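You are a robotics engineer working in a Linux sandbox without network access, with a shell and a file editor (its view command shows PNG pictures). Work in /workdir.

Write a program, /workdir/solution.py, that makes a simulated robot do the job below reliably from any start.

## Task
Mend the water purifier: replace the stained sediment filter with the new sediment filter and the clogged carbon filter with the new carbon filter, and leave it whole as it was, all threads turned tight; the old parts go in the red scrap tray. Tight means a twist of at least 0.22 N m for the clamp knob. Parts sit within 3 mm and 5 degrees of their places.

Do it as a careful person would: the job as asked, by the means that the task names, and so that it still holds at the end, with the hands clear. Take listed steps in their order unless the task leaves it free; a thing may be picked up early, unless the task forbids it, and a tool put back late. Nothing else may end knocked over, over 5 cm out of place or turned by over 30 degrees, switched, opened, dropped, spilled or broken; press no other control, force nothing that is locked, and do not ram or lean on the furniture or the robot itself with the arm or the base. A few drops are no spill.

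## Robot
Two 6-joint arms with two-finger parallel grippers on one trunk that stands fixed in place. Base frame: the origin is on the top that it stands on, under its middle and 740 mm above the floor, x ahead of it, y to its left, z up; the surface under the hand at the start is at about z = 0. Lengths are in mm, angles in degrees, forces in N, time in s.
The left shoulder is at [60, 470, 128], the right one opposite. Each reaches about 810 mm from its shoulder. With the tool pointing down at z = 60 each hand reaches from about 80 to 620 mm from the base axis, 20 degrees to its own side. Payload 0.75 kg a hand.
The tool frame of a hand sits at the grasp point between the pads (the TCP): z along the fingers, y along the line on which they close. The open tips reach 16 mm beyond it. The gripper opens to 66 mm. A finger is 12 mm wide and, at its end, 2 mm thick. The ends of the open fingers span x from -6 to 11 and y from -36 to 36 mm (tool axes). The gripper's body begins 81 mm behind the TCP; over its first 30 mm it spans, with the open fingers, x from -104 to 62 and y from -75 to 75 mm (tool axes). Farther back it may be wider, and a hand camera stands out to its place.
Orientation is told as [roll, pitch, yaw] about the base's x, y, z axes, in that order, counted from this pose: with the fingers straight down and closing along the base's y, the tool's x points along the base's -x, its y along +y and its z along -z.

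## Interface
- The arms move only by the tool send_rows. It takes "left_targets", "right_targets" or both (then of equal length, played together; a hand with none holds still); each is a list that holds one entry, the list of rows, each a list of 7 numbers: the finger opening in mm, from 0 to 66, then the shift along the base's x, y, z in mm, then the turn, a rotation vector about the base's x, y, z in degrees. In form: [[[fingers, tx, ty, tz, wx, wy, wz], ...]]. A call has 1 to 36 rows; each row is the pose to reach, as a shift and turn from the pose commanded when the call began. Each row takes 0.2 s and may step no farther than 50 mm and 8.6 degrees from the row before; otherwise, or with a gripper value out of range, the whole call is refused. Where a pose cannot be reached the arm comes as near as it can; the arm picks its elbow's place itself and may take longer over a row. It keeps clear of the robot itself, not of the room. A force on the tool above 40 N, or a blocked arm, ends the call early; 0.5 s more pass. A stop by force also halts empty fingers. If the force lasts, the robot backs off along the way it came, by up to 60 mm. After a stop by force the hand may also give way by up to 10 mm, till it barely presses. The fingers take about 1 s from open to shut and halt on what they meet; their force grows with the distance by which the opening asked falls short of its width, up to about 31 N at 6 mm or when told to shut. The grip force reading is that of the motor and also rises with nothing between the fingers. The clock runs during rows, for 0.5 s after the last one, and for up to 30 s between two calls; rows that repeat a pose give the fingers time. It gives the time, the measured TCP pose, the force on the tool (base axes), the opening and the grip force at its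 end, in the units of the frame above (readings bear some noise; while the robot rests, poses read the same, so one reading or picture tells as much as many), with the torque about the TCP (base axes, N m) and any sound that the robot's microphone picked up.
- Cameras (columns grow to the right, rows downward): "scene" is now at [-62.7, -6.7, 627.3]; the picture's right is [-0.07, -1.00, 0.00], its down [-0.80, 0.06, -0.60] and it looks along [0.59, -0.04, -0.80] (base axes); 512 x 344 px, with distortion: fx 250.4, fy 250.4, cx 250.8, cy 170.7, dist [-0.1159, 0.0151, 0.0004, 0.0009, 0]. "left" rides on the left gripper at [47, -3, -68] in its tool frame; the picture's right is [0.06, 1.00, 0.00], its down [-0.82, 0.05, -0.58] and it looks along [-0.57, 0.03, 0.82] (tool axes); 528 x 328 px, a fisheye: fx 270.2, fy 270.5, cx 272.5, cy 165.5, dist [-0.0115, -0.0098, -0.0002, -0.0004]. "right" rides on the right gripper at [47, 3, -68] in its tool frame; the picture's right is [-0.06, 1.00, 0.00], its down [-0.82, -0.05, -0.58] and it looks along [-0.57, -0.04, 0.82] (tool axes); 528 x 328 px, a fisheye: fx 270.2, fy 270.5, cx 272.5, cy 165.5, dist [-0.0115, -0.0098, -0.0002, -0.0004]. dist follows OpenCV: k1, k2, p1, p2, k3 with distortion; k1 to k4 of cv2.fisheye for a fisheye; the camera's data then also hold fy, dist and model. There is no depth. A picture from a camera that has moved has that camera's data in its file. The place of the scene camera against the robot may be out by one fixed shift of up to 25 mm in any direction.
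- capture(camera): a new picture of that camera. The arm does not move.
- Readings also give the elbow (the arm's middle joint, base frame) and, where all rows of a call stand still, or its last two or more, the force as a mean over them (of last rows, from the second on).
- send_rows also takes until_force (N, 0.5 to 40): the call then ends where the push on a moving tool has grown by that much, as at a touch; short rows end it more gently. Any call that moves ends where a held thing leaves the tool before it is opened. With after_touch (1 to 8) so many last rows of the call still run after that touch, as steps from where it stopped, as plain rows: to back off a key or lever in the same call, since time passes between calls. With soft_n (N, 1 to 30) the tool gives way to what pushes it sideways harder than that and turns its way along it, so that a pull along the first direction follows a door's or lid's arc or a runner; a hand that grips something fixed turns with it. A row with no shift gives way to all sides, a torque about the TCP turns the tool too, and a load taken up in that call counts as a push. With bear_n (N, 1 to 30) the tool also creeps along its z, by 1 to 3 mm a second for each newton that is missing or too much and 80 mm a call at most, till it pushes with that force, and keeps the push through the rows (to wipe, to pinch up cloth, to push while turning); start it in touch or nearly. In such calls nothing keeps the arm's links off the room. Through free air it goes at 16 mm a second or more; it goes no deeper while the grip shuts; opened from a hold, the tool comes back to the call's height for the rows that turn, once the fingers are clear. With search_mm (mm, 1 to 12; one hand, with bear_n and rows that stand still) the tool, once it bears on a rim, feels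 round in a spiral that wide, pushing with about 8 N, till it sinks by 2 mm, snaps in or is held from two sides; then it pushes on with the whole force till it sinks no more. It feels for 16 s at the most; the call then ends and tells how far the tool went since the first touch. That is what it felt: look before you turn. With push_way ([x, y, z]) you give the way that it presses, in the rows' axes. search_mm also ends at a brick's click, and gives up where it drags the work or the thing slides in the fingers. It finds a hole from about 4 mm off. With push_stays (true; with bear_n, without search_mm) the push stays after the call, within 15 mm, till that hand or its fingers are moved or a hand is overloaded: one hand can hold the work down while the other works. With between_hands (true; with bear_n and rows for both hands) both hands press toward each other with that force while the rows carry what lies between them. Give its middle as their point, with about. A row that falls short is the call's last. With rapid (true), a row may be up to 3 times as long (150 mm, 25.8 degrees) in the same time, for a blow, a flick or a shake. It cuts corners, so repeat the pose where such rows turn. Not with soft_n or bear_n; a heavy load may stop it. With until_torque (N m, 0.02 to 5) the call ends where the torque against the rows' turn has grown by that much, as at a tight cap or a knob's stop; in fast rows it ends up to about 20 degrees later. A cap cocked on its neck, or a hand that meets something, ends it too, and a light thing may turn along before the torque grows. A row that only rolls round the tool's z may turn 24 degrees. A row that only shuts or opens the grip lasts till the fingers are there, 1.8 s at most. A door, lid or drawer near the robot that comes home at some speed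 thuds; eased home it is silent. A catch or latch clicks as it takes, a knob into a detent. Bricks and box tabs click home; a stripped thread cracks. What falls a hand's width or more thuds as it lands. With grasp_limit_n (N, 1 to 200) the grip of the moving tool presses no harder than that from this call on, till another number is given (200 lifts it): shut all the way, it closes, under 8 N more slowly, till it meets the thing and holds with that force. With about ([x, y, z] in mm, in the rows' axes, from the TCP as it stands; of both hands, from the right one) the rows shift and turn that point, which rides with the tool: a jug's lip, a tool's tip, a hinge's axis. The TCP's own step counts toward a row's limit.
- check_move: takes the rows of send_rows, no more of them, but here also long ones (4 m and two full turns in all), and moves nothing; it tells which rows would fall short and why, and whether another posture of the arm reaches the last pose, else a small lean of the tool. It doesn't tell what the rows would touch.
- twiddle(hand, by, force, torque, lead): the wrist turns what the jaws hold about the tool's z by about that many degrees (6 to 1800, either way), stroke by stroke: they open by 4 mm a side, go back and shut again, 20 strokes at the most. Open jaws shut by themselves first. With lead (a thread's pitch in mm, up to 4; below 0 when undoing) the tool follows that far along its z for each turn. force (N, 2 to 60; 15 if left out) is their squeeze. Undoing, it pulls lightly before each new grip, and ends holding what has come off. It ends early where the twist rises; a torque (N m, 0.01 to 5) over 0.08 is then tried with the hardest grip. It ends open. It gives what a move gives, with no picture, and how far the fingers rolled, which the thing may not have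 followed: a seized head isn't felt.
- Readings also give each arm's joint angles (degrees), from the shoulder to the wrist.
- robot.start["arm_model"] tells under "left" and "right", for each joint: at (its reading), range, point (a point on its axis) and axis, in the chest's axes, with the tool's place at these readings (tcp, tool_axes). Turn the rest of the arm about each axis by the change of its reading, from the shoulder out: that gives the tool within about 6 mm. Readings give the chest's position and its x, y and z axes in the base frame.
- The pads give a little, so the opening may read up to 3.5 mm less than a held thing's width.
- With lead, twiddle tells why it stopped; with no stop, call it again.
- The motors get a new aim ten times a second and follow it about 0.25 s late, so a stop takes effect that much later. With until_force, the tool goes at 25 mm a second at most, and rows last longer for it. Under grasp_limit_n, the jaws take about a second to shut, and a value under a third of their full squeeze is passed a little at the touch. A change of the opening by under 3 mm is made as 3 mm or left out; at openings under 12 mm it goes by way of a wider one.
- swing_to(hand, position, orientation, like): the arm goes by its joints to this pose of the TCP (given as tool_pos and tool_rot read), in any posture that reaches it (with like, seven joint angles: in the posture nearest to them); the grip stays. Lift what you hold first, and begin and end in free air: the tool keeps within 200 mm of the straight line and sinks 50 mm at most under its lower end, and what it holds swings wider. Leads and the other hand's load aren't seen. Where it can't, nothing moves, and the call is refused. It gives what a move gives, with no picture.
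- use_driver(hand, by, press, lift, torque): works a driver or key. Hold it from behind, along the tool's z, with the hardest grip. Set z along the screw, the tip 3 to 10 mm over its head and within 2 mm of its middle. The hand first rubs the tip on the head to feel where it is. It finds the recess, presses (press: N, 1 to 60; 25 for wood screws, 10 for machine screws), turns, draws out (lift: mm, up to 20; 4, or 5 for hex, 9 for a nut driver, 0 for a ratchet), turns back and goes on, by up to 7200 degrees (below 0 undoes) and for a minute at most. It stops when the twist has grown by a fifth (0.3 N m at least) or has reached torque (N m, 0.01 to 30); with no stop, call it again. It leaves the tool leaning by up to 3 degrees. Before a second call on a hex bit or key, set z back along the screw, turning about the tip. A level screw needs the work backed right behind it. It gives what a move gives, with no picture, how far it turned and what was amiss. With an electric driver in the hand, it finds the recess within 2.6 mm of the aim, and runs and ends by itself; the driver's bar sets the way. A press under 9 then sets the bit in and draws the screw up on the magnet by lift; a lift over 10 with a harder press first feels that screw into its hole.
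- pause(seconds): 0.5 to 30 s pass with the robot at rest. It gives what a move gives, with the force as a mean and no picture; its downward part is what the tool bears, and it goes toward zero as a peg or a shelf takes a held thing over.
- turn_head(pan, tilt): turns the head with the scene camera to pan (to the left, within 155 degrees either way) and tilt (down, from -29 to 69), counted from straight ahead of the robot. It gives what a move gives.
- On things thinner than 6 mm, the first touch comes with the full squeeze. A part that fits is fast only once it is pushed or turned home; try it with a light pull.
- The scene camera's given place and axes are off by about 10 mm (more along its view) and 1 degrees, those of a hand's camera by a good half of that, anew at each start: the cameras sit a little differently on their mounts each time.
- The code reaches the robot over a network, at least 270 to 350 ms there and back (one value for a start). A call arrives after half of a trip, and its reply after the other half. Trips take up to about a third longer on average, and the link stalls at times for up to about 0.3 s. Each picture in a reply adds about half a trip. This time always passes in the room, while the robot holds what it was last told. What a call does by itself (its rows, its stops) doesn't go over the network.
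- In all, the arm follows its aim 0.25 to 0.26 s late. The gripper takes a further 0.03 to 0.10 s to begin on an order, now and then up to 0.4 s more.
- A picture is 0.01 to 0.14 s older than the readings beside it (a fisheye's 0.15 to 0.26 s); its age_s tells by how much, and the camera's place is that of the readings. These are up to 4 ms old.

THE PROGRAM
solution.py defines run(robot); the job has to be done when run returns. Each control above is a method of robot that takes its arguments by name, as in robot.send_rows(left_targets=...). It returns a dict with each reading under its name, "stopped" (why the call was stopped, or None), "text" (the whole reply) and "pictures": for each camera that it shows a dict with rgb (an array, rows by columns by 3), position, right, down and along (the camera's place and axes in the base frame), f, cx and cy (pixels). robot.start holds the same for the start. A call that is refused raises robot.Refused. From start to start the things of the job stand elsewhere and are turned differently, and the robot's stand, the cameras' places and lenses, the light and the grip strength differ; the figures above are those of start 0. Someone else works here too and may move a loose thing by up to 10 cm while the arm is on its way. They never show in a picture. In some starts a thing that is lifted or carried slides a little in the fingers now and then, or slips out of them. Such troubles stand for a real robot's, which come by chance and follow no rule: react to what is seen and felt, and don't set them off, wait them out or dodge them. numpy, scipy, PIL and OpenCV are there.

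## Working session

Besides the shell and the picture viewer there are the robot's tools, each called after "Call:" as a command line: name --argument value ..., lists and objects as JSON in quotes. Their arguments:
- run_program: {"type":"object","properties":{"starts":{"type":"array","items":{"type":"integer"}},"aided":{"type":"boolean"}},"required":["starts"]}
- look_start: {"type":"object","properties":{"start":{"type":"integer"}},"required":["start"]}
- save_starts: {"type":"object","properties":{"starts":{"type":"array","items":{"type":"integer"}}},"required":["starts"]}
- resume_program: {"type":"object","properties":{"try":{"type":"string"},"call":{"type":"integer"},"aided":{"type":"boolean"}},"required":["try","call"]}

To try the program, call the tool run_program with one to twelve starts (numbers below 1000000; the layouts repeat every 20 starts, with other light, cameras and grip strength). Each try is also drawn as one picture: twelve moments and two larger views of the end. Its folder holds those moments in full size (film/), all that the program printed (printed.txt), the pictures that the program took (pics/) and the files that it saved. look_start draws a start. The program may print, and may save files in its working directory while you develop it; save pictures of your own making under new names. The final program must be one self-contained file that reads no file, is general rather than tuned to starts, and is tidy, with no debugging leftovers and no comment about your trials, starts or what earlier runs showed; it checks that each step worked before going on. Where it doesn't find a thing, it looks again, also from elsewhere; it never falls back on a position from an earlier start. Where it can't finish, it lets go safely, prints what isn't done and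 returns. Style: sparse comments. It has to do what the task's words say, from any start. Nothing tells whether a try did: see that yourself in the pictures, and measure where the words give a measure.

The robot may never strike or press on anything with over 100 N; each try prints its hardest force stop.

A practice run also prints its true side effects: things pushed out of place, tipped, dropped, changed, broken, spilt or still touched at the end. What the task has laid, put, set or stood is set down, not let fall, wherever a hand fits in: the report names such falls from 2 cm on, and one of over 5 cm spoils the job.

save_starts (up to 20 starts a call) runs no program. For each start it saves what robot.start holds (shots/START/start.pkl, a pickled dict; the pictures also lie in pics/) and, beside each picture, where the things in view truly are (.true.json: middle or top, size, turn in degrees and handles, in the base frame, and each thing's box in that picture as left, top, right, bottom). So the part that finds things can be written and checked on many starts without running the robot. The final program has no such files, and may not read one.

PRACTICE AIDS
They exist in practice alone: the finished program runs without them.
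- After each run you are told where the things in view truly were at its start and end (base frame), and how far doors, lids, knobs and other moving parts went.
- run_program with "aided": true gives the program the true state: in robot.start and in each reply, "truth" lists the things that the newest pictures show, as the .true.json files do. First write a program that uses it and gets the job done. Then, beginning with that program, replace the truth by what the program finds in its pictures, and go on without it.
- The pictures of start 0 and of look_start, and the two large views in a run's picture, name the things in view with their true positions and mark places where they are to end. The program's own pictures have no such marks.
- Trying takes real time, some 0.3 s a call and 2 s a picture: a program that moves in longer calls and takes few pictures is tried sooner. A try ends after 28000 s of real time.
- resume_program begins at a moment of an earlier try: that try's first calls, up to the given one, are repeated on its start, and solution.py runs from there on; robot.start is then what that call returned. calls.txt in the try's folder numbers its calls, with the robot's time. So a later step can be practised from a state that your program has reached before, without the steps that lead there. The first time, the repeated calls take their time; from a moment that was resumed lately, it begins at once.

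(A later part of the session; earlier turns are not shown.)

```bash
cd /workdir && cat dev/p0_head.py dev/p1_geom.py dev/p2_pic.py dev/p4_parts.py
```

```text
"""Replace the sediment and carbon filters of the water purifier.

Poses are 4 x 4 matrices in mm; angles are in degrees. The arms' readings are too coarse for this
job, so every part is measured in the hand's camera by fitting its outline to the picture.
"""
import collections
import copy
import functools
import itertools
import re

import cv2
import numpy as np
from scipy import ndimage
from scipy.optimize import least_squares
from scipy.spatial.transform import Rotation

# ---------------------------------------------------------------- geometry

X, Y, Z = np.eye(3)
DOWN, FLIP = np.diag([-1.0, 1, -1]), np.diag([1.0, -1, -1, 1])
SHOULDER = {'left': np.array([60.0, 470.0, 128.0]), 'right': np.array([60.0, -470.0, 128.0])}
OTHER = {'left': 'right', 'right': 'left'}
WRIST_TO_TCP = 199.7
ARM_SPAN = 605.9
JOINT_RANGE = np.array([-150, -95, 8, -110, 22, -165]), np.array([150, 64, 172, 110, 120, 165])
WORK_AREA = np.array([-30.0, -540]), np.array([570.0, 540])
inv = np.linalg.inv
norm = np.linalg.norm


def rot(vector):
    return cv2.Rodrigues(np.radians(np.asarray(vector, float)))[0]


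def rotvec(R):
    return np.degrees(Rotation.from_matrix(R).as_rotvec())


def pose(p=(0, 0, 0), R=None):
    T = np.eye(4)
    T[:3, 3] = p
    if R is not None:
        T[:3, :3] = R
    return T


def upright(x, y, z=0.0, yaw=0.0):
    return pose((x, y, z), rot(Z * yaw))


def shifted(T, by):
    return pose(by) @ T


def apply(T, points):
    return np.asarray(points, float) @ T[:3, :3].T + T[:3, 3]


def turned(R, centre):
    return pose(centre, R) @ pose(-centre)


def unit(v):
    return v / (norm(v, axis=-1, keepdims=True) + 1e-12)


def wrap(angle, period=360.0):
    return (angle + period / 2) % period - period / 2


def heading(v):
    return np.degrees(np.arctan2(v[1], v[0]))


def yaw_of(T):
    return heading(T[:3, 0])


def lean_of(T):
    return np.degrees(np.arccos(np.clip(T[2, 2], -1, 1)))


def align(a, b, share=1.0):
    """The smallest rotation that takes direction a to direction b, or a share of it."""
    axis = np.cross(a, b)
    return rot(unit(axis) * share * np.degrees(np.arctan2(norm(axis), np.dot(a, b))))


def bearing(hand, p):
    return heading(np.asarray(p)[:2] - SHOULDER[hand][:2])


def pointing(yaw, tilt=0.0):
    """Fingers down, their tips swung forward by tilt along the heading yaw."""
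    return rot(Z * yaw) @ rot(-Y * tilt) @ DOWN


def slack(hand, T):
    """How far the wrist is from the arm's full stretch at this tool pose."""
    return ARM_SPAN - norm(T[:3, 3] - T[:3, 2] * WRIST_TO_TCP - SHOULDER[hand])


def joints(hand, T):
    """The six joint angles of a tool pose, elbow up."""
    wrist = T[:3, 3] - T[:3, 2] * WRIST_TO_TCP - SHOULDER[hand]
    upper, crank = np.hypot(59.6, 300), np.degrees(np.arctan2(59.6, 300))
    bend = np.arccos(np.clip((wrist @ wrist - upper ** 2 - 300 ** 2) / (600 * upper), -1, 1))
    raised = np.arctan2(norm(wrist[:2]), wrist[2]) - np.arctan2(300 * np.sin(bend), upper + 300 * np.cos(bend))
    forearm = rot(Z * heading(wrist)) @ rot(Y * np.degrees(raised + bend))
    return np.array([heading(wrist), np.degrees(raised) - crank, np.degrees(bend) + crank,
                     *Rotation.from_matrix(forearm.T @ T[:3, :3]).as_euler('ZYZ', degrees=True)])


def tool_at(hand, q):
    upper = rot(Z * q[0]) @ rot(Y * q[1])
    forearm = upper @ rot(Y * q[2])
    R = forearm @ rot(Z * q[3]) @ rot(Y * q[4]) @ rot(Z * q[5])
    return pose(SHOULDER[hand] + upper @ [59.6, 0, 300] + forearm[:, 2] * 300 + R[:, 2] * WRIST_TO_TCP, R)


def spin_of(hand, T):
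    """The tool's turn about the vertical, counted from the arm's own plane."""
    flat = align(T[:3, 2], -Z) @ T[:3, :3]
    return wrap(heading(-flat[:, 0]) - bearing(hand, T[:3, 3] - T[:3, 2] * WRIST_TO_TCP))


def between(hand, A, B, share):
    """A pose on the straight way from A to B that keeps the wrist within its range."""
    p, z = A[:3, 3] + (B[:3, 3] - A[:3, 3]) * share, align(A[:3, 2], B[:3, 2], share) @ A[:3, 2]
    first, last = (bearing(hand, T[:3, 3] - T[:3, 2] * WRIST_TO_TCP) + spin_of(hand, T) for T in (A, B))
    return pose(p, align(-Z, z) @ pointing(first + (last - first) * share))


# ---------------------------------------------------------------- pictures

# Hue and its tolerance, then the ranges of saturation and of brightness.
TINTS = {'blue': (214, 14, 0.3, 1, 0.12, 1), 'red': (2, 9, 0.33, 1, 0.2, 1), 'purple': (290, 32, 0.15, 0.5, 0.25, 1),
         'green': (132, 25, 0.25, 1, 0.08, 1), 'pink': (322, 22, 0.14, 0.7, 0.2, 1), 'brown': (27, 12, 0.3, 1, 0.08, 1),
         'white': (0, 180, 0, 0.2, 0.5, 1), 'grey': (0, 180, 0, 0.22, 0.14, 0.9), 'dark': (0, 180, 0, 0.34, 0, 0.6),
         'soot': (0, 180, 0, 0.34, 0.08, 0.85)}
UNKNOWN = 0.35


class Picture:
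    def __init__(self, data):
        self.rgb = data['rgb'].astype(np.float32)
        self.smooth = cv2.GaussianBlur(self.rgb, (0, 0), 0.8)
        self.focal = np.array([data['f'], data['fy']])
        self.centre = np.array([data['cx'], data['cy']])
        self.dist = np.asarray(data['dist'], float)
        self.fisheye = data['model'] == 'fisheye'
        u, _, vt = np.linalg.svd(np.array([data['right'], data['down'], data['along']]).T)
        self.pose = pose(data['position'], u @ vt)
        self.size = self.rgb.shape[1::-1]
        cols, rows = np.meshgrid(np.arange(self.size[0]), np.arange(self.size[1]))
        radius = np.hypot(cols - self.centre[0], rows - self.centre[1])
        self.clear = (cols > 2) & (rows > 2) & (cols < self.size[0] - 3) & (rows < self.size[1] - 3)
        if self.fisheye:
            self.clear &= radius < 268

    def altered(self, **changes):
        other = copy.copy(self)
        vars(other).update({'tints': self.tints, **changes})
        vars(other).pop('edge_maps', None)
        return other

    def shrunk(self, scale):
        shrink = lambda image: cv2.resize(image.astype(np.float32), None, fx=scale, fy=scale, interpolation=cv2.INTER_AREA)
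        clear = shrink(self.clear) > 0.9
        return self.altered(rgb=shrink(self.rgb), smooth=shrink(self.smooth), tints=np.array([shrink(tint) for tint in self.tints]),
                            clear=clear, size=clear.shape[::-1], focal=self.focal * scale, centre=(self.centre + 0.5) * scale - 0.5)

    def warmth(self):
        """The picture without its shading, in which a white thing shows only its silhouette."""
        warm = 100 + 120 * (self.smooth[..., [0] * 3] - self.smooth[..., [2] * 3]) / (self.smooth.max(-1, keepdims=True) + 15)
        return self.altered(rgb=warm, smooth=warm)

    def changes(self, before):
        """The picture with only what differs from an earlier one."""
        change = np.log((self.smooth + 15) / (before.smooth + 15))
        changed = ndimage.binary_opening(norm(change - np.median(change, (0, 1)), axis=-1) > 0.2, np.ones((3, 3)))
        changed = ndimage.binary_dilation(changed, iterations=6)
        return self.altered(tints=self.tints * changed, clear=self.clear & changed)

    def project(self, P):
        """Camera frame to pixels."""
        k = self.dist
        if self.fisheye:
            r = np.hypot(P[..., 0], P[..., 1]) + 1e-9
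            angle = np.arctan2(r, P[..., 2])
            t = np.minimum(angle, 1.4) ** 2
            gain = angle * (1 + t * (k[0] + t * (k[1] + t * (k[2] + t * k[3])))) / r
        else:
            depth = np.maximum(P[..., 2], 1.0)
            t = np.minimum((P[..., 0] ** 2 + P[..., 1] ** 2) / depth ** 2, 3.0)
            gain = (1 + t * (k[0] + t * (k[1] + t * k[4]))) / depth
        return P[..., :2] * gain[..., None] * self.focal + self.centre

    def rays(self, pixels):
        """Pixels to unit directions in the camera frame."""
        xy = (np.asarray(pixels, float) - self.centre) / self.focal
        seen = norm(xy, axis=-1) + 1e-9
        k = self.dist if self.fisheye else self.dist[[0, 1, 4, 4]] * [1, 1, 1, 0]
        r = seen
        for _ in range(12):
            t = r * r
            r = seen / (1 + t * (k[0] + t * (k[1] + t * (k[2] + t * k[3]))))
        angle = r if self.fisheye else np.arctan(r)
        return np.concatenate([xy * (np.sin(angle) / seen)[..., None], np.cos(angle)[..., None]], -1)

    def shows(self, uv):
        cols = np.clip(np.rint(uv[..., 0]).astype(int), 0, self.size[0] - 1)
        rows = np.clip(np.rint(uv[..., 1]).astype(int), 0, self.size[1] - 1)
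        return self.clear[rows, cols]

    def colours(self, uv):
        flat = np.asarray(uv, np.float32).reshape(len(uv), -1, 2)
        found = cv2.remap(self.smooth, flat, None, cv2.INTER_LINEAR, borderMode=cv2.BORDER_REPLICATE)
        return found.reshape(*np.shape(uv)[:-1], 3)

    def outline(self, points, tangents):
        """Pixels and picture normals of edge points given in the camera frame."""
        uv = self.project(points)
        along = unit(self.project(points + 0.2 * tangents) - uv)
        return uv, along[:, ::-1] * [1, -1]

    def crossings(self, uv, normals, reach, sign=0):
        """Offsets and strengths (0 to 1) of the picture's edges along each normal."""
        steps = np.arange(-reach - 1, reach + 1.01, 0.5)
        line = uv[:, None] + steps[:, None] * normals[:, None]
        aside = normals[:, None, ::-1] * [1.5, -1.5]
        profile = (self.colours(line) + self.colours(line + aside) + self.colours(line - aside)) / 3
        change = profile[:, 2:] - profile[:, :-2]
        slope = norm(change, axis=-1)
        slope[np.reshape(sign, (-1, 1)) * change.sum(-1) < 0] = 0
        before, at, after = slope[:, :-2], slope[:, 1:-1], slope[:, 2:]
        peak = (at >= before) & (at > after) & self.shows(line[:, 2:-2])
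        offsets = steps[2:-2] + 0.25 * (before - after) / np.minimum(before - 2 * at + after, -1e-6) * peak
        contrast = np.maximum(at - 1.5, 0) / (profile[:, 2:-2].mean(-1) + 30)
        return offsets, peak * contrast / (contrast + 0.08)

    def tints(self):
        """How well each pixel matches each tint, from 0 to 1."""
        hue, saturation, value = cv2.split(cv2.cvtColor(self.smooth / 255, cv2.COLOR_RGB2HSV))
        saturation = saturation * np.minimum(value / 0.15, 1)
        beyond = [np.max([(np.abs(wrap(hue - middle)) - tolerance) / 10, (pale - saturation) / 0.08,
                          (saturation - deep) / 0.08, (dark - value) / 0.1, (value - bright) / 0.12], 0)
                  for middle, tolerance, pale, deep, dark, bright in TINTS.values()]
        glare = self.smooth.min(-1) > 235
        return np.where(self.clear, np.clip(1 - np.array(beyond), UNKNOWN * glare, 1), UNKNOWN)

    def sample(self, maps, layers, points):
        """Values of stacked maps at points given in the camera frame."""
        uv = np.rint(self.project(points.astype(np.float32))).astype(int)
        return maps[layers, np.clip(uv[..., 1], 0, self.size[1] - 1), np.clip(uv[..., 0], 0, self.size[0] - 1)]

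    def edge_maps(self):
        """Nearness to an edge, for each of eight directions of its normal."""
        soft = cv2.GaussianBlur(self.rgb, (0, 0), 1.2)
        dx, dy = (cv2.Sobel(soft, cv2.CV_32F, i, 1 - i, scale=1 / 8) for i in (1, 0))
        light = soft.mean(-1) + 30
        maps = []
        for a in np.arange(8) * np.pi / 8:
            across = norm(dx * np.cos(a) + dy * np.sin(a), axis=-1)
            along = norm(dy * np.cos(a) - dx * np.sin(a), axis=-1)
            contrast = (np.maximum(across - 1.5 * along - 1.0, 0) / light).astype(np.float32)
            strength = contrast / (contrast + 0.06) * self.clear
            strength = cv2.GaussianBlur(cv2.dilate(strength, np.ones((3, 3))), (0, 0), 1.5)
            maps.append(np.where(self.clear, strength, 0.2))
        return np.array(maps, np.float32)


# ---------------------------------------------------------------- the parts

def circle(radius, z, n=8):
    return Cylinder(radius, z, z).rim(z, n)[0]


def square(half, z):
    return np.array([[x, y, z] for x in (-half, 0, half) for y in (-half, 0, half) if x or y], float)


def ring(radius, z):
    return Cylinder(radius, z, z, edges='top', solid=False)


def filter_model(tint):
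    spots = np.vstack([circle(5, 100, 4), circle(12, 100), *(circle(22, z, 5) for z in (35, 60))])
    return Model([Cylinder(22, 3, 97, edges='side foot back'), Cylinder(19.5, 0, 100, edges='top'), ring(22, 76), ring(22, 86)],
                 [(tint, spots)], 0, [ring(19.5, 0), ring(22, 14), ring(22, 24)])


def tray_model(tint, height):
    spots = np.vstack([square(30, 4), square(58, 4), Box(70, 0, height - 3).corners()[1::2]])
    return Model([Box(75, 0, height, edges='top', solid=False, chamfer=16)], [(tint, spots)], 90)


SOCKETS = {'sediment': np.array([-38.0, -38, 26]), 'carbon': np.array([38.0, -38, 26]),
           'membrane': np.array([38.0, 38, 26]), 'mineral': np.array([-38.0, 38, 26])}
COVER = Model([Box(75, 0, 56.5), Cylinder(17, 63, 76.25, edges='top side')],
              [('blue', np.vstack([circle(4, 78, 4), circle(11, 78, 12)])),
               ('white', np.vstack([square(35, 56.5), square(66, 56.5), square(75, 28), square(35, 0), square(70, 0)]))], 90, hollow=True)
COVER_OUTLINE = Model([Box(74.6, 0, 53.5, edges='back side foot'), COVER.shapes[1]], [], 90)
HEAD = Model([Box(70, 7, 13, edges='top foot'), Cylinder(20.5, 13, 33), ring(4.6, 33),
              *(Cylinder(27.75, 0, 7, at[:2], '', False) for at in SOCKETS.values())],
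             [('grey', np.vstack([circle(14, 33, 4), *(square(half, z) for half in (45, 64) for z in (7, 13))]))], 90,
             [ring(4.6, 7), *(Cylinder(radius, 0, 7, at[:2], edges, False) for at in SOCKETS.values()
                              for radius, edges in ((27.75, 'front'), (23, 'back')))])
KNOB = Model([Cylinder(18, 4, 21, edges='top side'), ring(4.2, 21), Cylinder(11, 0, 4, edges='')],
             [('dark', np.vstack([circle(7, 21, 5), circle(13, 21, 10), circle(18, 12), circle(14, 4)]))], 0,
             [ring(18, 4), ring(4.2, 0), Cylinder(11, 0, 4, edges='front')])

HEAD_SEAT, KNOB_SEAT, COVER_SEAT = Z * 119, Z * 152, Z * 125
PITCH, THREAD, SWEEP, TWIST = 1.25, 7.5, 330.0, 0.3
STROKE = PITCH * SWEEP / 360
BASE = Box(74.5, 0, 26, edges='top', chamfer=8)
TAP, TAP_ON_ANY_SIDE = Box((32, 14), 0, 125, (100, 0), '', False), [Box(half, 0, 125, (0, 0), '', False) for half in ((132, 14), (14, 132))]
ROD = Cylinder(4, 26, 164.5, edges='top side')
CLOSED_BODY = Model([BASE, *TAP_ON_ANY_SIDE, ROD, Box(56, 26, 126, edges='')], [('white', square(69, 26))], 90)
STRIPPED_BODY = Model([*CLOSED_BODY.shapes[:-1], *(Cylinder(22, 26, 126, at[:2], 'top') for at in SOCKETS.values())],
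                      CLOSED_BODY.spots, 90)
OPEN_BODY = Model([BASE, TAP, ROD, *(Cylinder(27.75, 26, 37.5, at[:2], edges='top') for at in SOCKETS.values())],
                  [('white', square(69, 26))], 360)
OPEN_BODY = OPEN_BODY.joined(filter_model('green'), SOCKETS['membrane']).joined(filter_model('pink'), SOCKETS['mineral'])

ROBOT = [Cylinder(55, 0, 45), Cylinder(32, 0, 700), *(Cylinder(72, 0, 700, at[:2]) for at in SHOULDER.values())]
ROBOT_FEET = [ROBOT[0], *(Cylinder(80, 0, 100, at[:2]) for at in SHOULDER.values())]
PAD = np.array([2.5, 0, 13])


def off_robot(points):
    return np.min([np.maximum(shape.gap(points), points[..., 2] - shape.z1).min(-1) for shape in ROBOT], 0)


def holding(point, yaw, tilt):
    """The tool pose with the pads at a point."""
    return pose(point, pointing(yaw, tilt)) @ pose(-PAD)


YAWS = np.arange(0, 360, 15)
TURNS = np.array([upright(0, 0, 0, yaw) for yaw in YAWS])
HOLDS = np.array([[holding((0, 0, 0), yaw, tilt) for tilt in range(-40, 53, 4)] for yaw in YAWS])


class Grip:
    """Tool poses, in a thing's frame, that put the pads where it is width across. Drawn back by over, the hand is clear.

    The grip suits a thing that leans by about lean.
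    """

    def __init__(self, holds, width, over, lean=0):
        self.holds, self.width, self.over, self.lean = holds, width, over, lean
        self.opening = np.clip(width + 20, 40, 66)


def under_grip(point, width, over, tilt):
    """A grip from below that closes toward the thing's axis: on any of four sides or, on the axis, any way round."""
    across = [upright(*point, heading(point) + way) @ FLIP for way in (90, -90)]
    holds = np.array([holding((0, 0, 0), 0, lean) for lean in steps(tilt, 4)])
    turns = TURNS[::6] if any(point[:2]) else TURNS[:12]
    return Grip(np.array([turn @ T @ holds for turn in turns for T in across]), width, over, 180)


SIDE_GRIP = Grip(np.array([[holding(Z * 42, yaw, tilt) for tilt in range(74, 111, 4)] for yaw in range(-30, 31, 10)]), 44, 22, 90)


class Thing:
    """Something on the table. The pads take it at the height contact; depth frees it from its seat.

    When it is astray it may lean by about one of leans, and the grip fallen may be the only one left.
    """

    def __init__(self, name, own, contact=0, width=0, depth=0, leans=(0, 28, 58, 90), fallen=SIDE_GRIP):
        self.name, self.own, self.contact, self.depth, self.leans = name, own, contact, depth, leans
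        self.top, self.fallen = Grip(pose(Z * contact) @ HOLDS, width, own.height - contact), fallen
        self.pose, self.astray = upright(300, 0), False
        self.parts, self.views, self.missed = {}, {}, []

    @property
    def model(self):
        if self.astray:
            return self.own.whole()
        return functools.reduce(lambda model, part: model.joined(part.own, self.parts[part][:3, 3]), self.parts, self.own)

    @property
    def summit(self):
        return self.model.summit(self.pose)
```

```bash
cd /workdir && cat dev/p3_fit.py
```

```text
# ---------------------------------------------------------------- outline fitting

def line(a, b, spacing):
    a, b = np.asarray(a, float), np.asarray(b, float)
    n = max(2, int(norm(b - a) / spacing))
    return a + (b - a) * ((np.arange(n) + 0.5) / n)[:, None], np.tile(unit(b - a), (n, 1))


def stack(edges):
    return tuple(np.vstack(column) for column in zip(*edges))


class Cylinder:
    def __init__(self, radius, z0, z1, at=(0, 0), edges='top side foot', solid=True):
        self.radius, self.z0, self.z1, self.edges, self.solid = radius, z0, z1, edges, solid
        self.at = np.array([*at, 0.0])

    def rim(self, z, n=24):
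        a = np.arange(n) * 2 * np.pi / n
        out = np.stack([np.cos(a), np.sin(a), 0 * a], 1)
        return self.at + self.radius * out + Z * z, np.cross(Z, out)

    def corners(self):
        return np.vstack([self.rim(self.z0)[0], self.rim(self.z1)[0]])

    def gap(self, points):
        return norm((points - self.at)[..., :2], axis=-1) - self.radius

    def outline(self, eye):
        n = int(max(12, 2.2 * self.radius))
        parts = []
        for name, z, facing in (('top', self.z1, 0), ('foot', self.z0, 0), ('back', self.z1, -1), ('front', self.z0, 1), ('front', self.z1, 1)):
            if name in self.edges:
                points, tangents = self.rim(z, n)
                shown = facing * ((points - self.at) * (eye - points))[:, :2].sum(1) >= 0
                parts.append((points[shown], tangents[shown]))
        toward = eye - self.at
        distance = norm(toward[:2])
        if 'side' in self.edges and distance > self.radius + 2:
            for side in (1, -1):
                a = np.arctan2(toward[1], toward[0]) + side * np.arccos(self.radius / distance)
                p = self.at + self.radius * np.array([np.cos(a), np.sin(a), 0])
                parts.append(line(p + Z * self.z0, p + Z * self.z1, 4.0))
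        return parts

    def crossing(self, points, rays):
        p, d = (points - self.at)[:, :2], rays[:, :2]
        a, b = (d * d).sum(1) + 1e-9, (p * d).sum(1)
        root = np.sqrt(np.maximum(b * b - a * ((p * p).sum(1) - (self.radius - 0.3) ** 2), 0))
        return (-b - root) / a, (-b + root) / a


class Box:
    def __init__(self, half, z0, z1, at=(0, 0), edges='top side foot', solid=True, chamfer=3.0):
        self.half, self.z0, self.z1, self.edges, self.solid = np.ones(2) * half, z0, z1, edges, solid
        self.at, self.chamfer = np.array([*at, 0.0]), chamfer

    @property
    def plan(self):
        return self.at + np.array([[1, 1, 0], [-1, 1, 0], [-1, -1, 0], [1, -1, 0]]) * [*self.half, 0]

    def corners(self):
        return np.array([a + (b - a) * s + Z * z for a, b in zip(self.plan, np.roll(self.plan, 1, 0))
                         for s in np.arange(0, 1, 0.1) for z in (self.z0, self.z1)])

    def gap(self, points):
        return norm(np.maximum(np.abs((points - self.at)[..., :2]) - self.half, 0), axis=-1)

    def outline(self, eye):
        parts = []
        for a, b in zip(self.plan, np.roll(self.plan, -1, 0)):
            cut = unit(b - a) * self.chamfer
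            for z, name in ((self.z1, 'top'), (self.z0, 'foot')):
                if name in self.edges or (name == 'top' and 'back' in self.edges and np.cross(b - a, eye - a)[2] > 0):
                    parts.append(line(a + cut + Z * z, b - cut + Z * z, 4.0 if name == 'top' else 7.0))
            if 'side' in self.edges:
                parts.append(line(a + Z * self.z0, a + Z * self.z1, 6.0))
        return parts

    def crossing(self, points, rays):
        p, d = (points - self.at)[:, :2], rays[:, :2] + 1e-9
        a, b = (0.3 - self.half - p) / d, (self.half - 0.3 - p) / d
        return np.minimum(a, b).max(1), np.maximum(a, b).min(1)


class Model:
    """Solids and coloured spots about an origin at the thing's foot. It looks alike after a turn by period.

    The edges of its sole matter only once it has fallen. If hollow, it has too many inside to tell apart.
    """

    def __init__(self, shapes, spots, period, sole=(), hollow=False):
        self.shapes, self.spots, self.period, self.sole, self.hollow = shapes, spots, period, sole, hollow
        self.corners = np.vstack([shape.corners() for shape in shapes])
        self.radius, self.height = norm(self.corners[:, :2], axis=1).max(), self.corners[:, 2].max()
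        self.middle, self.squat = Z * self.height / 2, not period and self.height < 2 * self.radius

    def stance(self, foot, lean):
        """The pose in which it rests over a point, leaning by so much."""
        R = rot(Y * lean)
        return pose(foot - R @ self.middle * [1, 1, 0] - Z * (self.corners @ R[2]).min(), R)

    def ends(self, T):
        """The pose, and the same place with the ends swapped."""
        return [T, T @ pose(Z * self.height) @ FLIP]

    def levelled(self, T):
        """The lean of a squat thing hardly shows, so it is taken to lie flat or on its side."""
        z = T[:3, 2]
        axis = unit(z * Z if abs(z[2]) > 0.7 else z - z * Z)
        return turned(align(z, axis), apply(T, self.middle)) @ T if self.squat else T

    def summit(self, T):
        return np.array([*apply(T, self.middle)[:2], apply(T, self.corners)[:, 2].max()])

    def sunk(self, T):
        """How far it is to be raised to rest on the table, unless it seems to lie on something."""
        lowest = apply(T, self.corners)[:, 2].min()
        return -lowest if lowest < 10 else 0.0

    def whole(self):
        return Model([*self.shapes, *self.sole], self.spots, self.period, hollow=self.hollow)

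    def joined(self, other, at):
        shapes = [copy.copy(shape) for shape in other.shapes]
        for shape in shapes:
            shape.at, shape.z0, shape.z1 = shape.at + [*at[:2], 0], shape.z0 + at[2], shape.z1 + at[2]
        return Model(self.shapes + shapes, self.spots + [(tint, points + at) for tint, points in other.spots], self.period)

    def visible(self, points, eye):
        rays = eye - points + 1e-9
        seen = np.ones(len(points), bool)
        for shape in self.shapes:
            if shape.solid:
                first, last = shape.crossing(points, rays)
                low, high = np.sort([(z - points[:, 2]) / rays[:, 2] for z in (shape.z0 + 0.3, shape.z1 - 0.3)], 0)
                seen &= np.maximum(np.maximum(first, low), 0) >= np.minimum(np.minimum(last, high), 1)
        return seen

    def edges(self, eye):
        """Points and tangents of the edges that can be seen from eye."""
        points, tangents = stack(edge for shape in self.shapes for edge in shape.outline(eye))
        seen = self.visible(points, eye)
        return points[seen], tangents[seen]

    def dots(self, eye):
        """The spots that can be seen from eye, and for each the index of its tint."""
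        points = np.vstack([points for _, points in self.spots])
        tints = np.concatenate([[list(TINTS).index(tint)] * len(points) for tint, points in self.spots])
        seen = self.visible(points, eye)
        return points[seen], tints[seen]


def hide(picture, polygon, margin=3):
    mask = np.zeros(picture.clear.shape, np.uint8)
    corners = [np.rint(np.clip(polygon, -2000, 2000)).astype(np.int32)]
    cv2.fillPoly(mask, corners, 1)
    cv2.polylines(mask, corners, True, 1, 2 * margin)
    picture.clear = picture.clear & (mask == 0)


def hide_hull(picture, points):
    hide(picture, cv2.convexHull(picture.project(points).astype(np.float32))[:, 0])


def hide_shapes(picture, shapes, T):
    for shape in shapes:
        hide_hull(picture, apply(T, shape.corners()))


def nudged(T, step):
    return T @ pose(step[:3], rot(step[3:]))


def difference(A, B):
    D = inv(A) @ B
    return np.concatenate([D[:3, 3], rotvec(D[:3, :3])])


def refine(picture, edges, T, prior, spread, reaches=(7, 4, 2.5, 2), sign=0):
    """Pull the pose T (camera frame) onto the picture's edges. Gives it, its share of matched edge and their count."""
    weight = 1 / np.asarray(spread, float) ** 2
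    for reach in reaches:
        points, tangents = edges(inv(T)[:3, 3])
        uv, normals = picture.outline(apply(T, points), tangents @ T[:3, :3].T)
        shown = picture.shows(uv)
        if shown.sum() < 8:
            return T, 0.0, 0
        points, uv, normals = points[shown], uv[shown], normals[shown]
        offsets, strengths = picture.crossings(uv, normals, reach, sign)
        index = np.arange(len(uv))
        for width in (reach * 0.7, reach * 0.45, reach * 0.3):
            moved = ((picture.project(apply(T, points)) - uv) * normals).sum(1)
            slopes = np.stack([((picture.project(apply(nudged(T, step), points)) - uv) * normals).sum(1) - moved
                               for step in np.eye(6) * 0.05], 1) / 0.05
            gaps = offsets - moved[:, None]
            votes = strengths / (1 + (gaps / width) ** 2)
            best = votes.argmax(1)
            gap, strength = gaps[index, best], strengths[index, best]
            trust = strength / (1 + (gap / width) ** 2) ** 2 / max(width, 1.0) ** 2
            T = nudged(T, np.linalg.solve(slopes.T @ (slopes * trust[:, None]) + np.diag(weight),
                                          slopes.T @ (trust * gap) - weight * difference(prior, T)))
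    matched = np.minimum(strength / 0.45, 1) * np.exp(-0.5 * (gap / 1.0) ** 2)
    return T, matched.mean(), len(matched)


def slide(picture, edges, T, window, keep):
    """The best shifts of the outline across the picture, as (score, pose)."""
    points, tangents = edges(inv(T)[:3, 3])
    placed = apply(T, points)
    uv, normals = picture.outline(placed, tangents @ T[:3, :3].T)
    near = (placed[:, 2] > 0) & (np.abs(uv - np.divide(picture.size, 2)) < np.divide(picture.size, 2) + window).all(1)
    if near.sum() < 8:
        return []
    uv, normals = uv[near], normals[near]
    way = np.rint(np.arctan2(normals[:, 1], normals[:, 0]) / np.pi * 8).astype(int) % 8
    steps = np.arange(-window, window + 1, 2)
    cols, rows = (np.clip(np.rint(uv[:, i, None] + steps).astype(int), 0, picture.size[i] - 1) for i in (0, 1))
    score = (picture.edge_maps[way[:, None, None], rows[:, :, None], cols[:, None, :]] - 0.2).sum(0) / np.sqrt(len(uv))
    peaks = np.argwhere(score == ndimage.maximum_filter(score, 5))
    middle = np.median(uv, 0)
    found = []
    for r, c in sorted(peaks, key=lambda rc: -score[tuple(rc)])[:keep]:
        turn = align(picture.rays(middle), picture.rays(middle + steps[[c, r]]))
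        found.append((score[r, c], pose(R=turn) @ T))
    return found


def steps(limit, step):
    n = int(np.ceil(limit / step - 0.3))
    return np.linspace(-limit, limit, 2 * n + 1) if n > 0 else np.zeros(1)


def sweep(picture, model, camera, guess, radius, lift, turn, keep, edges=True):
    """Try the guess shifted on a grid and turned about the vertical. Gives the best few as (score, pose)."""
    middle, level = apply(guess, model.middle), abs(guess[2, 2]) > 0.999
    grain = (3 if edges else 6) * norm(apply(camera @ guess, Z * model.height)) / picture.focal[0]
    across = steps(radius, grain)
    shifts = np.stack(np.meshgrid(across, across, steps(lift, 2 * grain), indexing='ij'), -1)
    places = middle[:2] + shifts[..., :2]
    inside = ((places > WORK_AREA[0]) & (places < WORK_AREA[1])).all(-1)
    offsets = (shifts @ camera[:3, :3].T)[..., None, :]
    period, lever = (model.period, model.radius) if level else (360, max(model.radius, model.height / 2))
    poses = [turned(rot(Z * yaw), middle) @ guess
             for yaw in steps(min(turn, period / 2), np.degrees(grain / lever) * (1.5 if edges else 2.5))]
    scores = []
    for T in camera @ poses:
        points, tints = model.dots(inv(T)[:3, 3])
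        thin = slice(None, None, len(points) // 50 + 1)
        score = 0.5 * picture.sample(picture.tints, tints[thin], apply(T, points[thin]) + offsets).mean(-1)
        if edges:
            points, tangents = model.edges(inv(T)[:3, 3])
            uv, normals = picture.outline(apply(T, points), tangents @ T[:3, :3].T)
            near = np.flatnonzero((np.abs(uv - picture.centre) < picture.centre + 40).all(1))
            near = near[::len(near) // 130 + 1]
            ways = np.rint(np.arctan2(normals[near, 1], normals[near, 0]) / np.pi * 8).astype(int) % 8
            score += picture.sample(picture.edge_maps, ways, apply(T, points[near]) + offsets).sum(-1) / max(len(near), 30)
        score *= inside
        scores.append(ndimage.gaussian_filter(score, 0 if edges else 1))
    scores = np.array(scores)
    peaks = np.argwhere(scores == ndimage.maximum_filter(scores, 5))
    return [(scores[tuple(i)], shifted(poses[i[0]], shifts[tuple(i[1:])]))
            for i in peaks[np.argsort(-scores[tuple(peaks.T)])[:keep]]]


Fit = collections.namedtuple('Fit', 'pose share tint')


def judge(picture, model, guess, spread, reaches=(5, 3.5, 2.5, 2)):
    """Refine a guess in the camera frame. Gives the pose and the shares of matched edge and tint."""
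    T, share, count = refine(picture, model.edges, guess, guess, spread, reaches)
    points, tints = model.dots(inv(T)[:3, 3])
    shown = picture.shows(picture.project(apply(T, points)))
    tint = picture.sample(picture.tints, tints[shown], apply(T, points[shown])).mean() if shown.sum() > 2 else 0.0
    return Fit(T, share * min(count / 30, 1), tint)


def merit(fit):
    return fit.share + 0.5 * fit.tint


def suited(picture, model, T):
    return picture.warmth() if model.hollow and inv(T)[2, 3] < 0 else picture


def locate(picture, model, camera, guess, radius, lift, turn, lean):
    """Search a picture for a thing near a guess. Gives the best fit."""
    picture = suited(picture, model, camera @ guess)
    guesses = [guess]
    near = 25 * norm(apply(camera @ guess, Z * model.height)) / picture.focal[0]
    if radius > near:
        guesses = [T for _, T in sweep(picture, model, camera, guess, radius, 0, turn, 3, edges=False)] + guesses
    starts = [start for T in guesses for start in sweep(picture, model, camera, T, min(radius, near), lift, turn, 2)]
    spread = [15, 15, lift + 1, lean, lean, max(lean, 5) if model.period else 0.01]
    reaches = (9, 6, 4, 2.5, 2) if lean > 5 else (5, 3.5, 2.5, 2)
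    return max((judge(picture, model, camera @ T, spread, reaches) for _, T in sorted(starts, key=lambda start: -start[0])[:4]), key=merit)


def coarse(picture, model, T, radius=24):
    """The picture, shrunk so that the thing at this pose has about this radius in pixels."""
    return picture.shrunk(min(radius * norm(apply(T, model.middle)) / max(model.radius, model.height / 2) / picture.focal[0], 1))


def appraise(picture, model, T):
    """Fit a rough pose in the camera frame. Gives the fit and its credit, below 0 if the picture speaks against it."""
    spread = [10, 10, 10, 8, 8, 6] if model.period else [10, 10, 10, 4, 4, 0.01]
    picture = suited(picture, model, T)
    small = coarse(picture, model, T)
    T, share, _ = judge(picture, model, judge(small, model, T, spread).pose, spread)
    eye = inv(T)[:3, 3]
    cells = np.unique(np.rint(small.project(apply(T, model.edges(eye)[0])) / 1.7), axis=0) * 1.7
    points, tints = model.dots(eye)
    inside, tint = small.sample(small.tints, tints, apply(T, points)).mean(), np.bincount(tints).argmax()
    colour = np.median(small.colours(small.project(apply(T, points[tints == tint]))), 0)
    body = np.zeros(small.clear.shape, np.uint8)
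    cv2.fillConvexPoly(body, cv2.convexHull(np.rint(small.project(apply(T, model.corners))).astype(np.int32)), 1)
    around = (np.abs(ndimage.distance_transform_edt(1 - body) - 4) < 2) & small.clear
    alike = np.exp(-(norm(np.log((small.smooth[around] + 15) / (colour + 15)), axis=-1) / 0.6) ** 2)
    outside = small.tints[tint][around] @ alike / (around.sum() + 100)
    return T, (share - 0.5) * small.shows(cells).sum() / np.sqrt(100 * len(cells)) + 0.6 * (inside - UNKNOWN - outside)


TIP_NEAR, TIP_FAR = np.array([8.69, 0.1, 16.08]), np.array([-1.49, -0.04, 15.91])
FINGER_INSIDE, FINGER_OUTSIDE = np.array([-0.364, 0.101, -1]), np.array([0.18, 0.509, -1])


def finger_outline(opening):
    parts = [line(TIP_NEAR + 20 * FINGER_OUTSIDE, TIP_NEAR + 1.5 * FINGER_OUTSIDE, 1.5),
             line(TIP_NEAR - X, TIP_FAR + X, 1.0),
             line(TIP_FAR + 1.5 * FINGER_INSIDE, TIP_FAR + 45 * FINGER_INSIDE, 2.5)]
    points, tangents = stack(parts)
    points = points + Y * opening / 2
    return np.vstack([points, points * [1, -1, 1]]), np.vstack([tangents, tangents * [-1, 1, -1]])


def hide_fingers(picture, tool, opening):
    knuckle = TIP_NEAR + 19 * FINGER_OUTSIDE
    path = [knuckle + Y * 250, knuckle + Y * 60, knuckle, TIP_NEAR, TIP_FAR, TIP_FAR + 80 * FINGER_INSIDE]
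    points = np.vstack([np.linspace(a, b, 8) for a, b in zip(path, path[1:])]) + Y * opening / 2
    for side in (1, -1):
        uv = picture.project(apply(tool, points * [1, side, 1]))
        border = picture.centre[0] + side * 400
        hide(picture, np.vstack([uv, [uv[-1, 0], 400], [border, 400], [border, uv[0, 1]]]))


def find_fingers(picture, nominal, opening):
    """The tool's true pose in its camera's frame, from the fingers' outline."""
    edges = lambda eye: finger_outline(opening)
    nominal = nominal @ pose(X * 2.7)
    guesses = [shifted(nominal, Z * depth) for depth in (-14, -7, 0, 7, 14)]
    starts = sorted((s for guess in guesses for s in slide(picture, edges, guess, 36, 2)), key=lambda s: -s[0])
    fits = [refine(picture, edges, pose(T[:3, 3], nominal[:3, :3]), nominal, [5, 5, 7, 0.3, 0.3, 0.4], sign=-1)
            for _, T in starts[:4]]
    return max(fits, key=lambda fit: fit[1])[:2]
```

```bash
cd /workdir && cat dev/p5_hand.py; cat dev/tr.py; cat dev/tr2.py
```

```text
# ---------------------------------------------------------------- the hands

LENS = np.array([47.0, 0, -68])
SIGHT = rot(-Y * 22) @ Z
SLACK = 12.0
AWKWARD, RELAY = 60.0, 9.0
MEETING = np.array([260.0, 0, 330])


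class Trouble(Exception):
    pass


def jaws(opening):
    return np.array([(x, side * (opening / 2 + y), 16 - back) for back in range(0, 90, 14) for side in (1, -1)
                     for x in (-3 - 0.36 * back, 10 + 0.18 * back) for y in (0, min(3 + back / 2, 42))])


def hull(opening):
    """Points on the outside of the fingers, the gripper's body and the camera, in the tool frame."""
    body = itertools.product(np.linspace(-104, 62, 7), np.linspace(-75, 75, 7), [-81])
    return np.array([*jaws(opening), *body, *itertools.product((35, 66), (-20, 0, 20), [-60])])


class Hand:
    """One arm. Its pose is the reading, corrected by what its camera has shown of level things."""

    def __init__(self, robot, name, readings):
        self.robot, self.name, self.readings = robot, name, readings
        self.side = 1 if name == 'left' else -1
        self.opening = 66.0
        self.held, self.grip, self.grasp = None, None, np.eye(4)
        self.skew = np.eye(3)
        self.rise = 0.0
        self.aim = DOWN if norm(rotvec(DOWN @ self.reading[:3, :3].T)) < 3 else self.reading[:3, :3]
        self.mount = inv(Picture(robot.start['pictures'][name]).pose) @ self.reading

    def read(self, key):
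        return np.asarray(self.readings[f'{self.name}_{key}'], float)

    def call(self, control, **arguments):
        reply = getattr(self.robot, control)(**arguments)
        self.readings.update(reply)
        return reply

    @property
    def reading(self):
        return pose(self.read('tool_pos'), Rotation.from_euler('xyz', self.read('tool_rot'), degrees=True).as_matrix() @ DOWN)

    @property
    def width(self):
        return float(self.read('gripper_width'))

    @property
    def spin(self):
        """The wrist's roll about the tool's z."""
        return -self.side * self.read('joint angles')[6]

    @property
    def outside(self):
        """Points on the hand and its load, in the tool frame."""
        load = [shape.corners() * [share, share, 1] for shape in self.held.own.shapes for share in (1, 0.6, 0.2)]
        return np.vstack([hull(self.width), apply(self.grasp, np.vstack(load))])

    def about_wrist(self, T, skew, rise):
        wrist = T[:3, 3] - T[:3, 2] * WRIST_TO_TCP
        swing = rot(Z * bearing(self.name, wrist))
        R = swing @ skew @ swing.T @ T[:3, :3]
        return pose(wrist + R[:, 2] * WRIST_TO_TCP + Z * rise, R)

    @property
    def pose(self):
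        return self.about_wrist(self.reading, self.skew, self.rise)

    def level(self, seen, height):
        """Correct the pose by a level thing at a known height, seen at this pose in the tool frame."""
        T = self.reading
        swing = rot(Z * bearing(self.name, T[:3, 3] - T[:3, 2] * WRIST_TO_TCP))
        self.skew = swing.T @ align((T @ seen)[:3, 2], Z) @ swing
        self.rise += height - (self.pose @ seen)[2, 3]

    def send(self, path, **options):
        """Play tool poses as rows. The command keeps the lead that it now has over the reading."""
        now = self.reading
        swing = rot(Z * bearing(self.name, now[:3, 3]))
        lead = swing.T @ self.aim @ now[:3, :3].T @ swing
        rows, aims = [], []
        for T in path:
            T = self.about_wrist(T, self.skew.T, -self.rise)
            swing = rot(Z * bearing(self.name, T[:3, 3]))
            aims.append(swing @ lead @ swing.T @ T[:3, :3])
            turn = rotvec(aims[-1] @ self.aim.T)
            if rows and norm(turn) > 1 and norm(turn - rows[-1][4:]) > 180:
                turn = turn - 360 * unit(turn)
            rows.append([self.opening, *(T[:3, 3] - now[:3, 3]), *turn])
        reply = self.call('send_rows', **{f'{self.name}_targets': [np.round(rows, 3).tolist()]}, **options)
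        short = re.search(r'out of reach.*?row (\d+)', reply['text'])
        now, aim = self.reading, aims[int(short[1]) - 1 if short else -1]
        if 'now the measured' in (reply['stopped'] or ''):
            aim = now[:3, :3]
        elif reply['stopped'] or norm(rotvec(aim @ now[:3, :3].T)) > 4:
            aim = swing @ lead @ swing.T @ now[:3, :3]
        self.aim = aim
        if self.held and ('left the tool' in (reply['stopped'] or '') or self.width < max(self.grip.width - 12, 2.5)):
            thing, self.held = self.held, None
            thing.pose, thing.astray = self.pose @ self.grasp, True
            raise Trouble(f'the {thing.name} slipped out of the fingers')
        return reply

    def roll(self, target, by, climb=0.0, rate=20.0, **options):
        """Turn about the tool's own axis, starting from the pose target."""
        n = int(np.ceil(abs(by) / rate))
        shares = [*(np.arange(1, n + 1) / n), 1.0]
        return self.send([shifted(target, Z * climb * s) @ pose(R=rot(Z * by * s)) for s in shares], **options)

    def way(self, stations, step):
        """Rows through these poses, slower at both ends."""
        legs = list(zip([self.pose, *stations], stations))
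        turn = lambda A, B: 5 * max(norm(difference(between(self.name, A, B, s), between(self.name, A, B, s + 0.2))[3:]) for s in (0, 0.8))
        marks = np.cumsum([0] + [max(norm(B[:3, 3] - A[:3, 3]) / step, turn(A, B) / 7, 0.01) for A, B in legs])
        n = int(np.ceil(1.3 * marks[-1]))
        shares = np.arange(1, n + 1) / n
        places = np.interp(shares - 0.3 * np.sin(2 * np.pi * shares) / (2 * np.pi), marks / marks[-1], range(len(marks)))
        return [between(self.name, *legs[int(at)], at % 1) for at in np.minimum(places, len(legs) - 1e-6)]

    def shaken(self, path, sizes):
        """The path with each joint shaken a little, which frees it from its friction."""
        shakes = np.outer(sizes * (-1) ** np.arange(len(path)), [1, 1, -1, 1, -1, 1])
        angles = [joints(self.name, T) for T in path]
        return [T @ inv(tool_at(self.name, q)) @ tool_at(self.name, q + shake) for T, q, shake in zip(path, angles, shakes)]

    def go(self, target, step=25.0, shake=False, via=()):
        path = self.way([*via, target], step) + (self.shaken([target] * 12, np.linspace(0.9, 0.1, 12)) if shake else []) + [target]
        while path:
            if self.send(path[:36])['stopped']:
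                raise Trouble(f'the {self.name} hand met something')
            if norm((self.pose - path[:36][-1])[:3, 3]) > 70:
                raise Trouble(f'the {self.name} hand cannot reach so far')
            path = self.way(path[36:37], step) + path[37:] if path[36:] else []

    def settle(self, target, within, tries, step=25.0):
        for _ in range(tries):
            off = target[:3, 3] - self.pose[:3, 3]
            if norm(off * [1, 1, 0.25]) < within and norm(difference(self.pose, target)[3:]) < within:
                break
            self.go(shifted(target, -Z * np.clip(0.25 * off[2], -2, 2)), step, shake=True)

    def fingers(self, opening):
        self.opening = float(opening)
        return self.send([self.pose] * 3)

    def release(self):
        grip, self.held, self.grip = self.grip, None, None
        self.fingers(grip.opening)
        self.go(self.pose @ pose(-Z * (grip.over + 25)), 8)

    def reachable(self, T):
        """The pose, drawn back toward the shoulder as far as the arm's span and its wrist ask."""
        back = -(rot(Z * bearing(self.name, T[:3, 3])) @ X)
        for _ in range(60):
            if slack(self.name, T) > SLACK / 2 and joints(self.name, T)[4] < JOINT_RANGE[1][4]:
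                break
            T = shifted(T, 5 * back)
        return T

    def travel(self, target, height):
        """Up to a safe height, across, and down to the target."""
        start = self.pose
        for T in (shifted(T, Z * max(height - T[2, 3], 0)) for T in (start, target)):
            if min(norm(difference(T, end)) for end in (start, target)) > 8:
                self.go(self.reachable(T), 32)
        self.go(target, 32 if target[2, 3] > height - 8 else 20)

    def tilt_for(self, point, yaw):
        """The least tilt with which the pads reach a point."""
        for tilt in range(50):
            if slack(self.name, holding(point, yaw, tilt)) > SLACK:
                return tilt
        return 90

    def viewpoint(self, point, distance):
        for tilt in range(0 if norm((point - SHOULDER[self.name])[:2]) > 190 else -24, 60, 2):
            R = pointing(bearing(self.name, point), tilt)
            T = pose(point - R @ (LENS + distance * SIGHT), R)
            if slack(self.name, T) > SLACK:
                break
        return T

    def picture(self):
        picture = Picture(self.robot.capture(camera=self.name)['pictures'][self.name])
        hide_fingers(picture, self.mount, self.width)
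        return picture

    def calibrate(self):
        picture = Picture(self.robot.capture(camera=self.name)['pictures'][self.name])
        self.mount, share = find_fingers(picture, inv(picture.pose) @ self.reading, self.width)
        return share

    def measure(self, picture, thing, guess, radius, lift, turn):
        model, camera = thing.model, self.mount @ inv(self.pose)
        if not thing.astray:
            return locate(picture, model, camera, guess, radius, lift, turn, 4 if model.period and not self.held else 1.5)
        middle = apply(guess, model.middle)
        facing = turned(align(Z, inv(camera)[:3, 3] - middle), middle)
        return locate(picture, model, camera @ facing, inv(facing) @ guess, radius, lift, turn, 1.5 if model.squat else 8)

    def look(self, thing, radius=12, lift=6, turn=4, picture=None):
        """Measure a thing near its last place. Tells whether it is there."""
        picture = picture or self.picture()
        if self.held:
            hide_shapes(picture, self.held.own.shapes, self.mount @ self.grasp)
        T, share, tint = self.measure(picture, thing, thing.pose, radius, lift, turn)
        seen = inv(self.mount) @ T
        enough = 0.68 if tint < 0.45 else 0.38 if thing.astray and radius < 20 else 0.5
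        found = share > enough and (thing.astray or lean_of(self.pose @ seen) < 8)
        if found and thing.astray:
            self.rise += thing.own.sunk(self.pose @ seen)
            thing.pose = self.pose @ seen
        elif found:
            self.adopt(thing, seen)
        return found

    def adopt(self, thing, seen):
        """Note where a standing thing is, given its pose in the tool frame."""
        self.level(seen, thing.pose[2, 3])
        T = self.pose @ seen
        thing.pose = upright(*T[:3, 3], yaw_of(T))
        thing.views[self.name] = thing.pose, self.skew, self.rise

    def recall(self, thing):
        """Take up again what this hand last measured at a thing."""
        if self.name in thing.views:
            thing.pose, self.skew, self.rise = thing.views[self.name]

    def inspect(self, picture=None):
        """Measure how the held thing sits in the fingers. Tells whether it could be seen."""
        picture = picture or self.picture()
        model = self.held.own
        spread = [5, 5, 8, 6, 6, 6 if model.period else 0.01]
        for swings, enough in (((0, -4, 4), 0.45), ((-9, 9, -14, 14, -19, 19), 0.55)):
            guesses = [self.mount @ pose(Z * slid) @ turned(rot(Y * swing), PAD) @ self.grasp for slid in (0, 5) for swing in swings]
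            T, share, _ = max((refine(picture, model.edges, guess, guess, spread) for guess in guesses), key=lambda fit: fit[1])
            if share > enough:
                self.grasp = inv(self.mount) @ T
                return True
        return False

# offline set of guide / final-check pictures from the logs
exec(open('/workdir/dev/tools.py').read())
import re
src=open('/workdir/dev/p5_hand.py').read(); exec(src[:src.index('class Hand')])
def cases(run):
    d=f'/workdir/runs/{run}'
    try: L=pickle.load(open(d+'/log.pkl','rb')); F=fits(run)
    except Exception as e: return []
    s=open(d+'/solution.py').read(); n0=re.search(r'\nCALL0=(\d+)',s); n0=int(n0[1]) if n0 else 0
    if 'STATES=' in s: return []
    out=[]; view=None; held=None; last={}; state=[]
    for nm,k,o in L: last.update({a:b for a,b in o.items() if a!='pictures'}); state.append(dict(last))
    for l in open(d+'/printed.txt',errors='ignore'):
        m=re.search(r'spot #(\d+) purifier ok',l)
        if m and int(m[1]) in F: view=(int(m[1]),F[int(m[1])][-1])
        m=re.search(r'inspect #\d+ (cover|filter head) \w+ \[(.*?)\] axis \[(.*?)\]',l)
        if m: held=m[1]; gp=np.array(m[2].split(),float); ga=np.array(m[3].split(),float)/57.3
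        m=re.search(r'carry #\d+ t\d+ (\w+)',l)
        if m: hand=m[1]
        m=re.search(r'guide #(\d+).*guess \[(.*?)\] seen \[(.*?)\] y(\S+) lean \[(.*?)\]',l)
        fin=re.search(r'== s12 done at call (\d+)',l)
        if not (m or fin) or not view: continue
        n=int((m or fin)[1]); nm,k,o=L[n-1-n0]
        if 'pictures' not in o or 'truth' not in o or 'scene' not in o['pictures']: continue
        t={x['name'].split()[-1]:x for x in o['truth']}; key=held.split()[-1]
        if key not in t or 'purifier' not in t: continue
        out.append(dict(run=run,n=n,part=key,view=view,data=o['pictures']['scene'],final=bool(fin),truth=t[key],purifier=t['purifier'],
            guess=np.array(m[2].split(),float) if m else np.zeros(3),seen=np.array(m[3].split(),float) if m else np.zeros(3),yaw=float(m[4]) if m else out[-1]['yaw'] if out else 0,
            lean=np.array(m[5].split(),float) if m else np.zeros(2),tool=toolpose(state[n-1-n0],hand),gp=gp,ga=ga,width=state[n-1-n0][hand+'_gripper_width']))
    return out
if __name__=='__main__':
    C=[]
    for d in sorted(glob.glob('/workdir/runs/0[3-9]*')):
        if 'guide #' in open(d+'/printed.txt',errors='ignore').read():
            c=cases(d.split('/')[-1]); C+=c; print(d[-12:],len(c),end='; ')
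    pickle.dump([{**c,'view':(c['view'][0],c['view'][1][0].rgb.astype('u1'),c['view'][1][5][0],c['view'][1][2],c['view'][1][3])} for c in C],open('/workdir/dev/trace_set.pkl','wb'))
__name__='x'; exec(open('/workdir/dev/tr.py').read())
C=pickle.load(open('/workdir/dev/trace_set.pkl','rb'))
def prep(c):
    p=Picture(c['data']); cam=c['view'][2]; W=p.pose@cam
    P,L=c['purifier'],c['truth']; yaw=P['yaw']+90*round((yaw_of(W)-P['yaw'])/90)
    F=upright(*(np.array(P['centre'])-rot(Z*P['yaw'])@[28,0,0])[:2],0,yaw)
    seat=COVER_SEAT if c['part']=='cover' else HEAD_SEAT
    true=apply(inv(F),L['centre'])-Z*(39 if c['part']=='cover' else 16.5)
    tyaw=wrap(L['yaw']-yaw,90)
    R=align(Z,unit(np.array([*c['lean']/57.3,1])))@rot(Z*wrap(c['yaw'],90))
    guess=pose(seat+c['guess'],R)
    if not c['final']:
        Rw=W[:3,:3]@guess[:3,:3]; Rt=c['tool'][:3,:3]; Rg=Rt.T@Rw; Rg=align(Rg[:,2],np.array([*c['ga'],-np.sqrt(1-c['ga']@c['ga'])]))@Rg
        hide_hull(p,apply(cam@guess@inv(pose(c['gp'],Rg)),jaws(c['width'])))
    eye=inv(cam)[:3,3]; a=unit(-eye*[1,1,0]); V=np.array([a,np.cross(Z,a),Z])
    return p,cam,guess,true,tyaw,V
if 'RUN' in os.environ:
    from collections import defaultdict
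    D=defaultdict(list)
    for c in C:
        if c['final']: continue
        p,cam,guess,true,tyaw,V=prep(c); seat=COVER_SEAT if c['part']=='cover' else HEAD_SEAT
        D[c['run'],c['part']].append([*V@(seat+c['seen']-true),wrap(c['yaw']-tyaw,90)])
    for k,v in D.items(): print(k,len(v),np.median(v,0).round(1))
```

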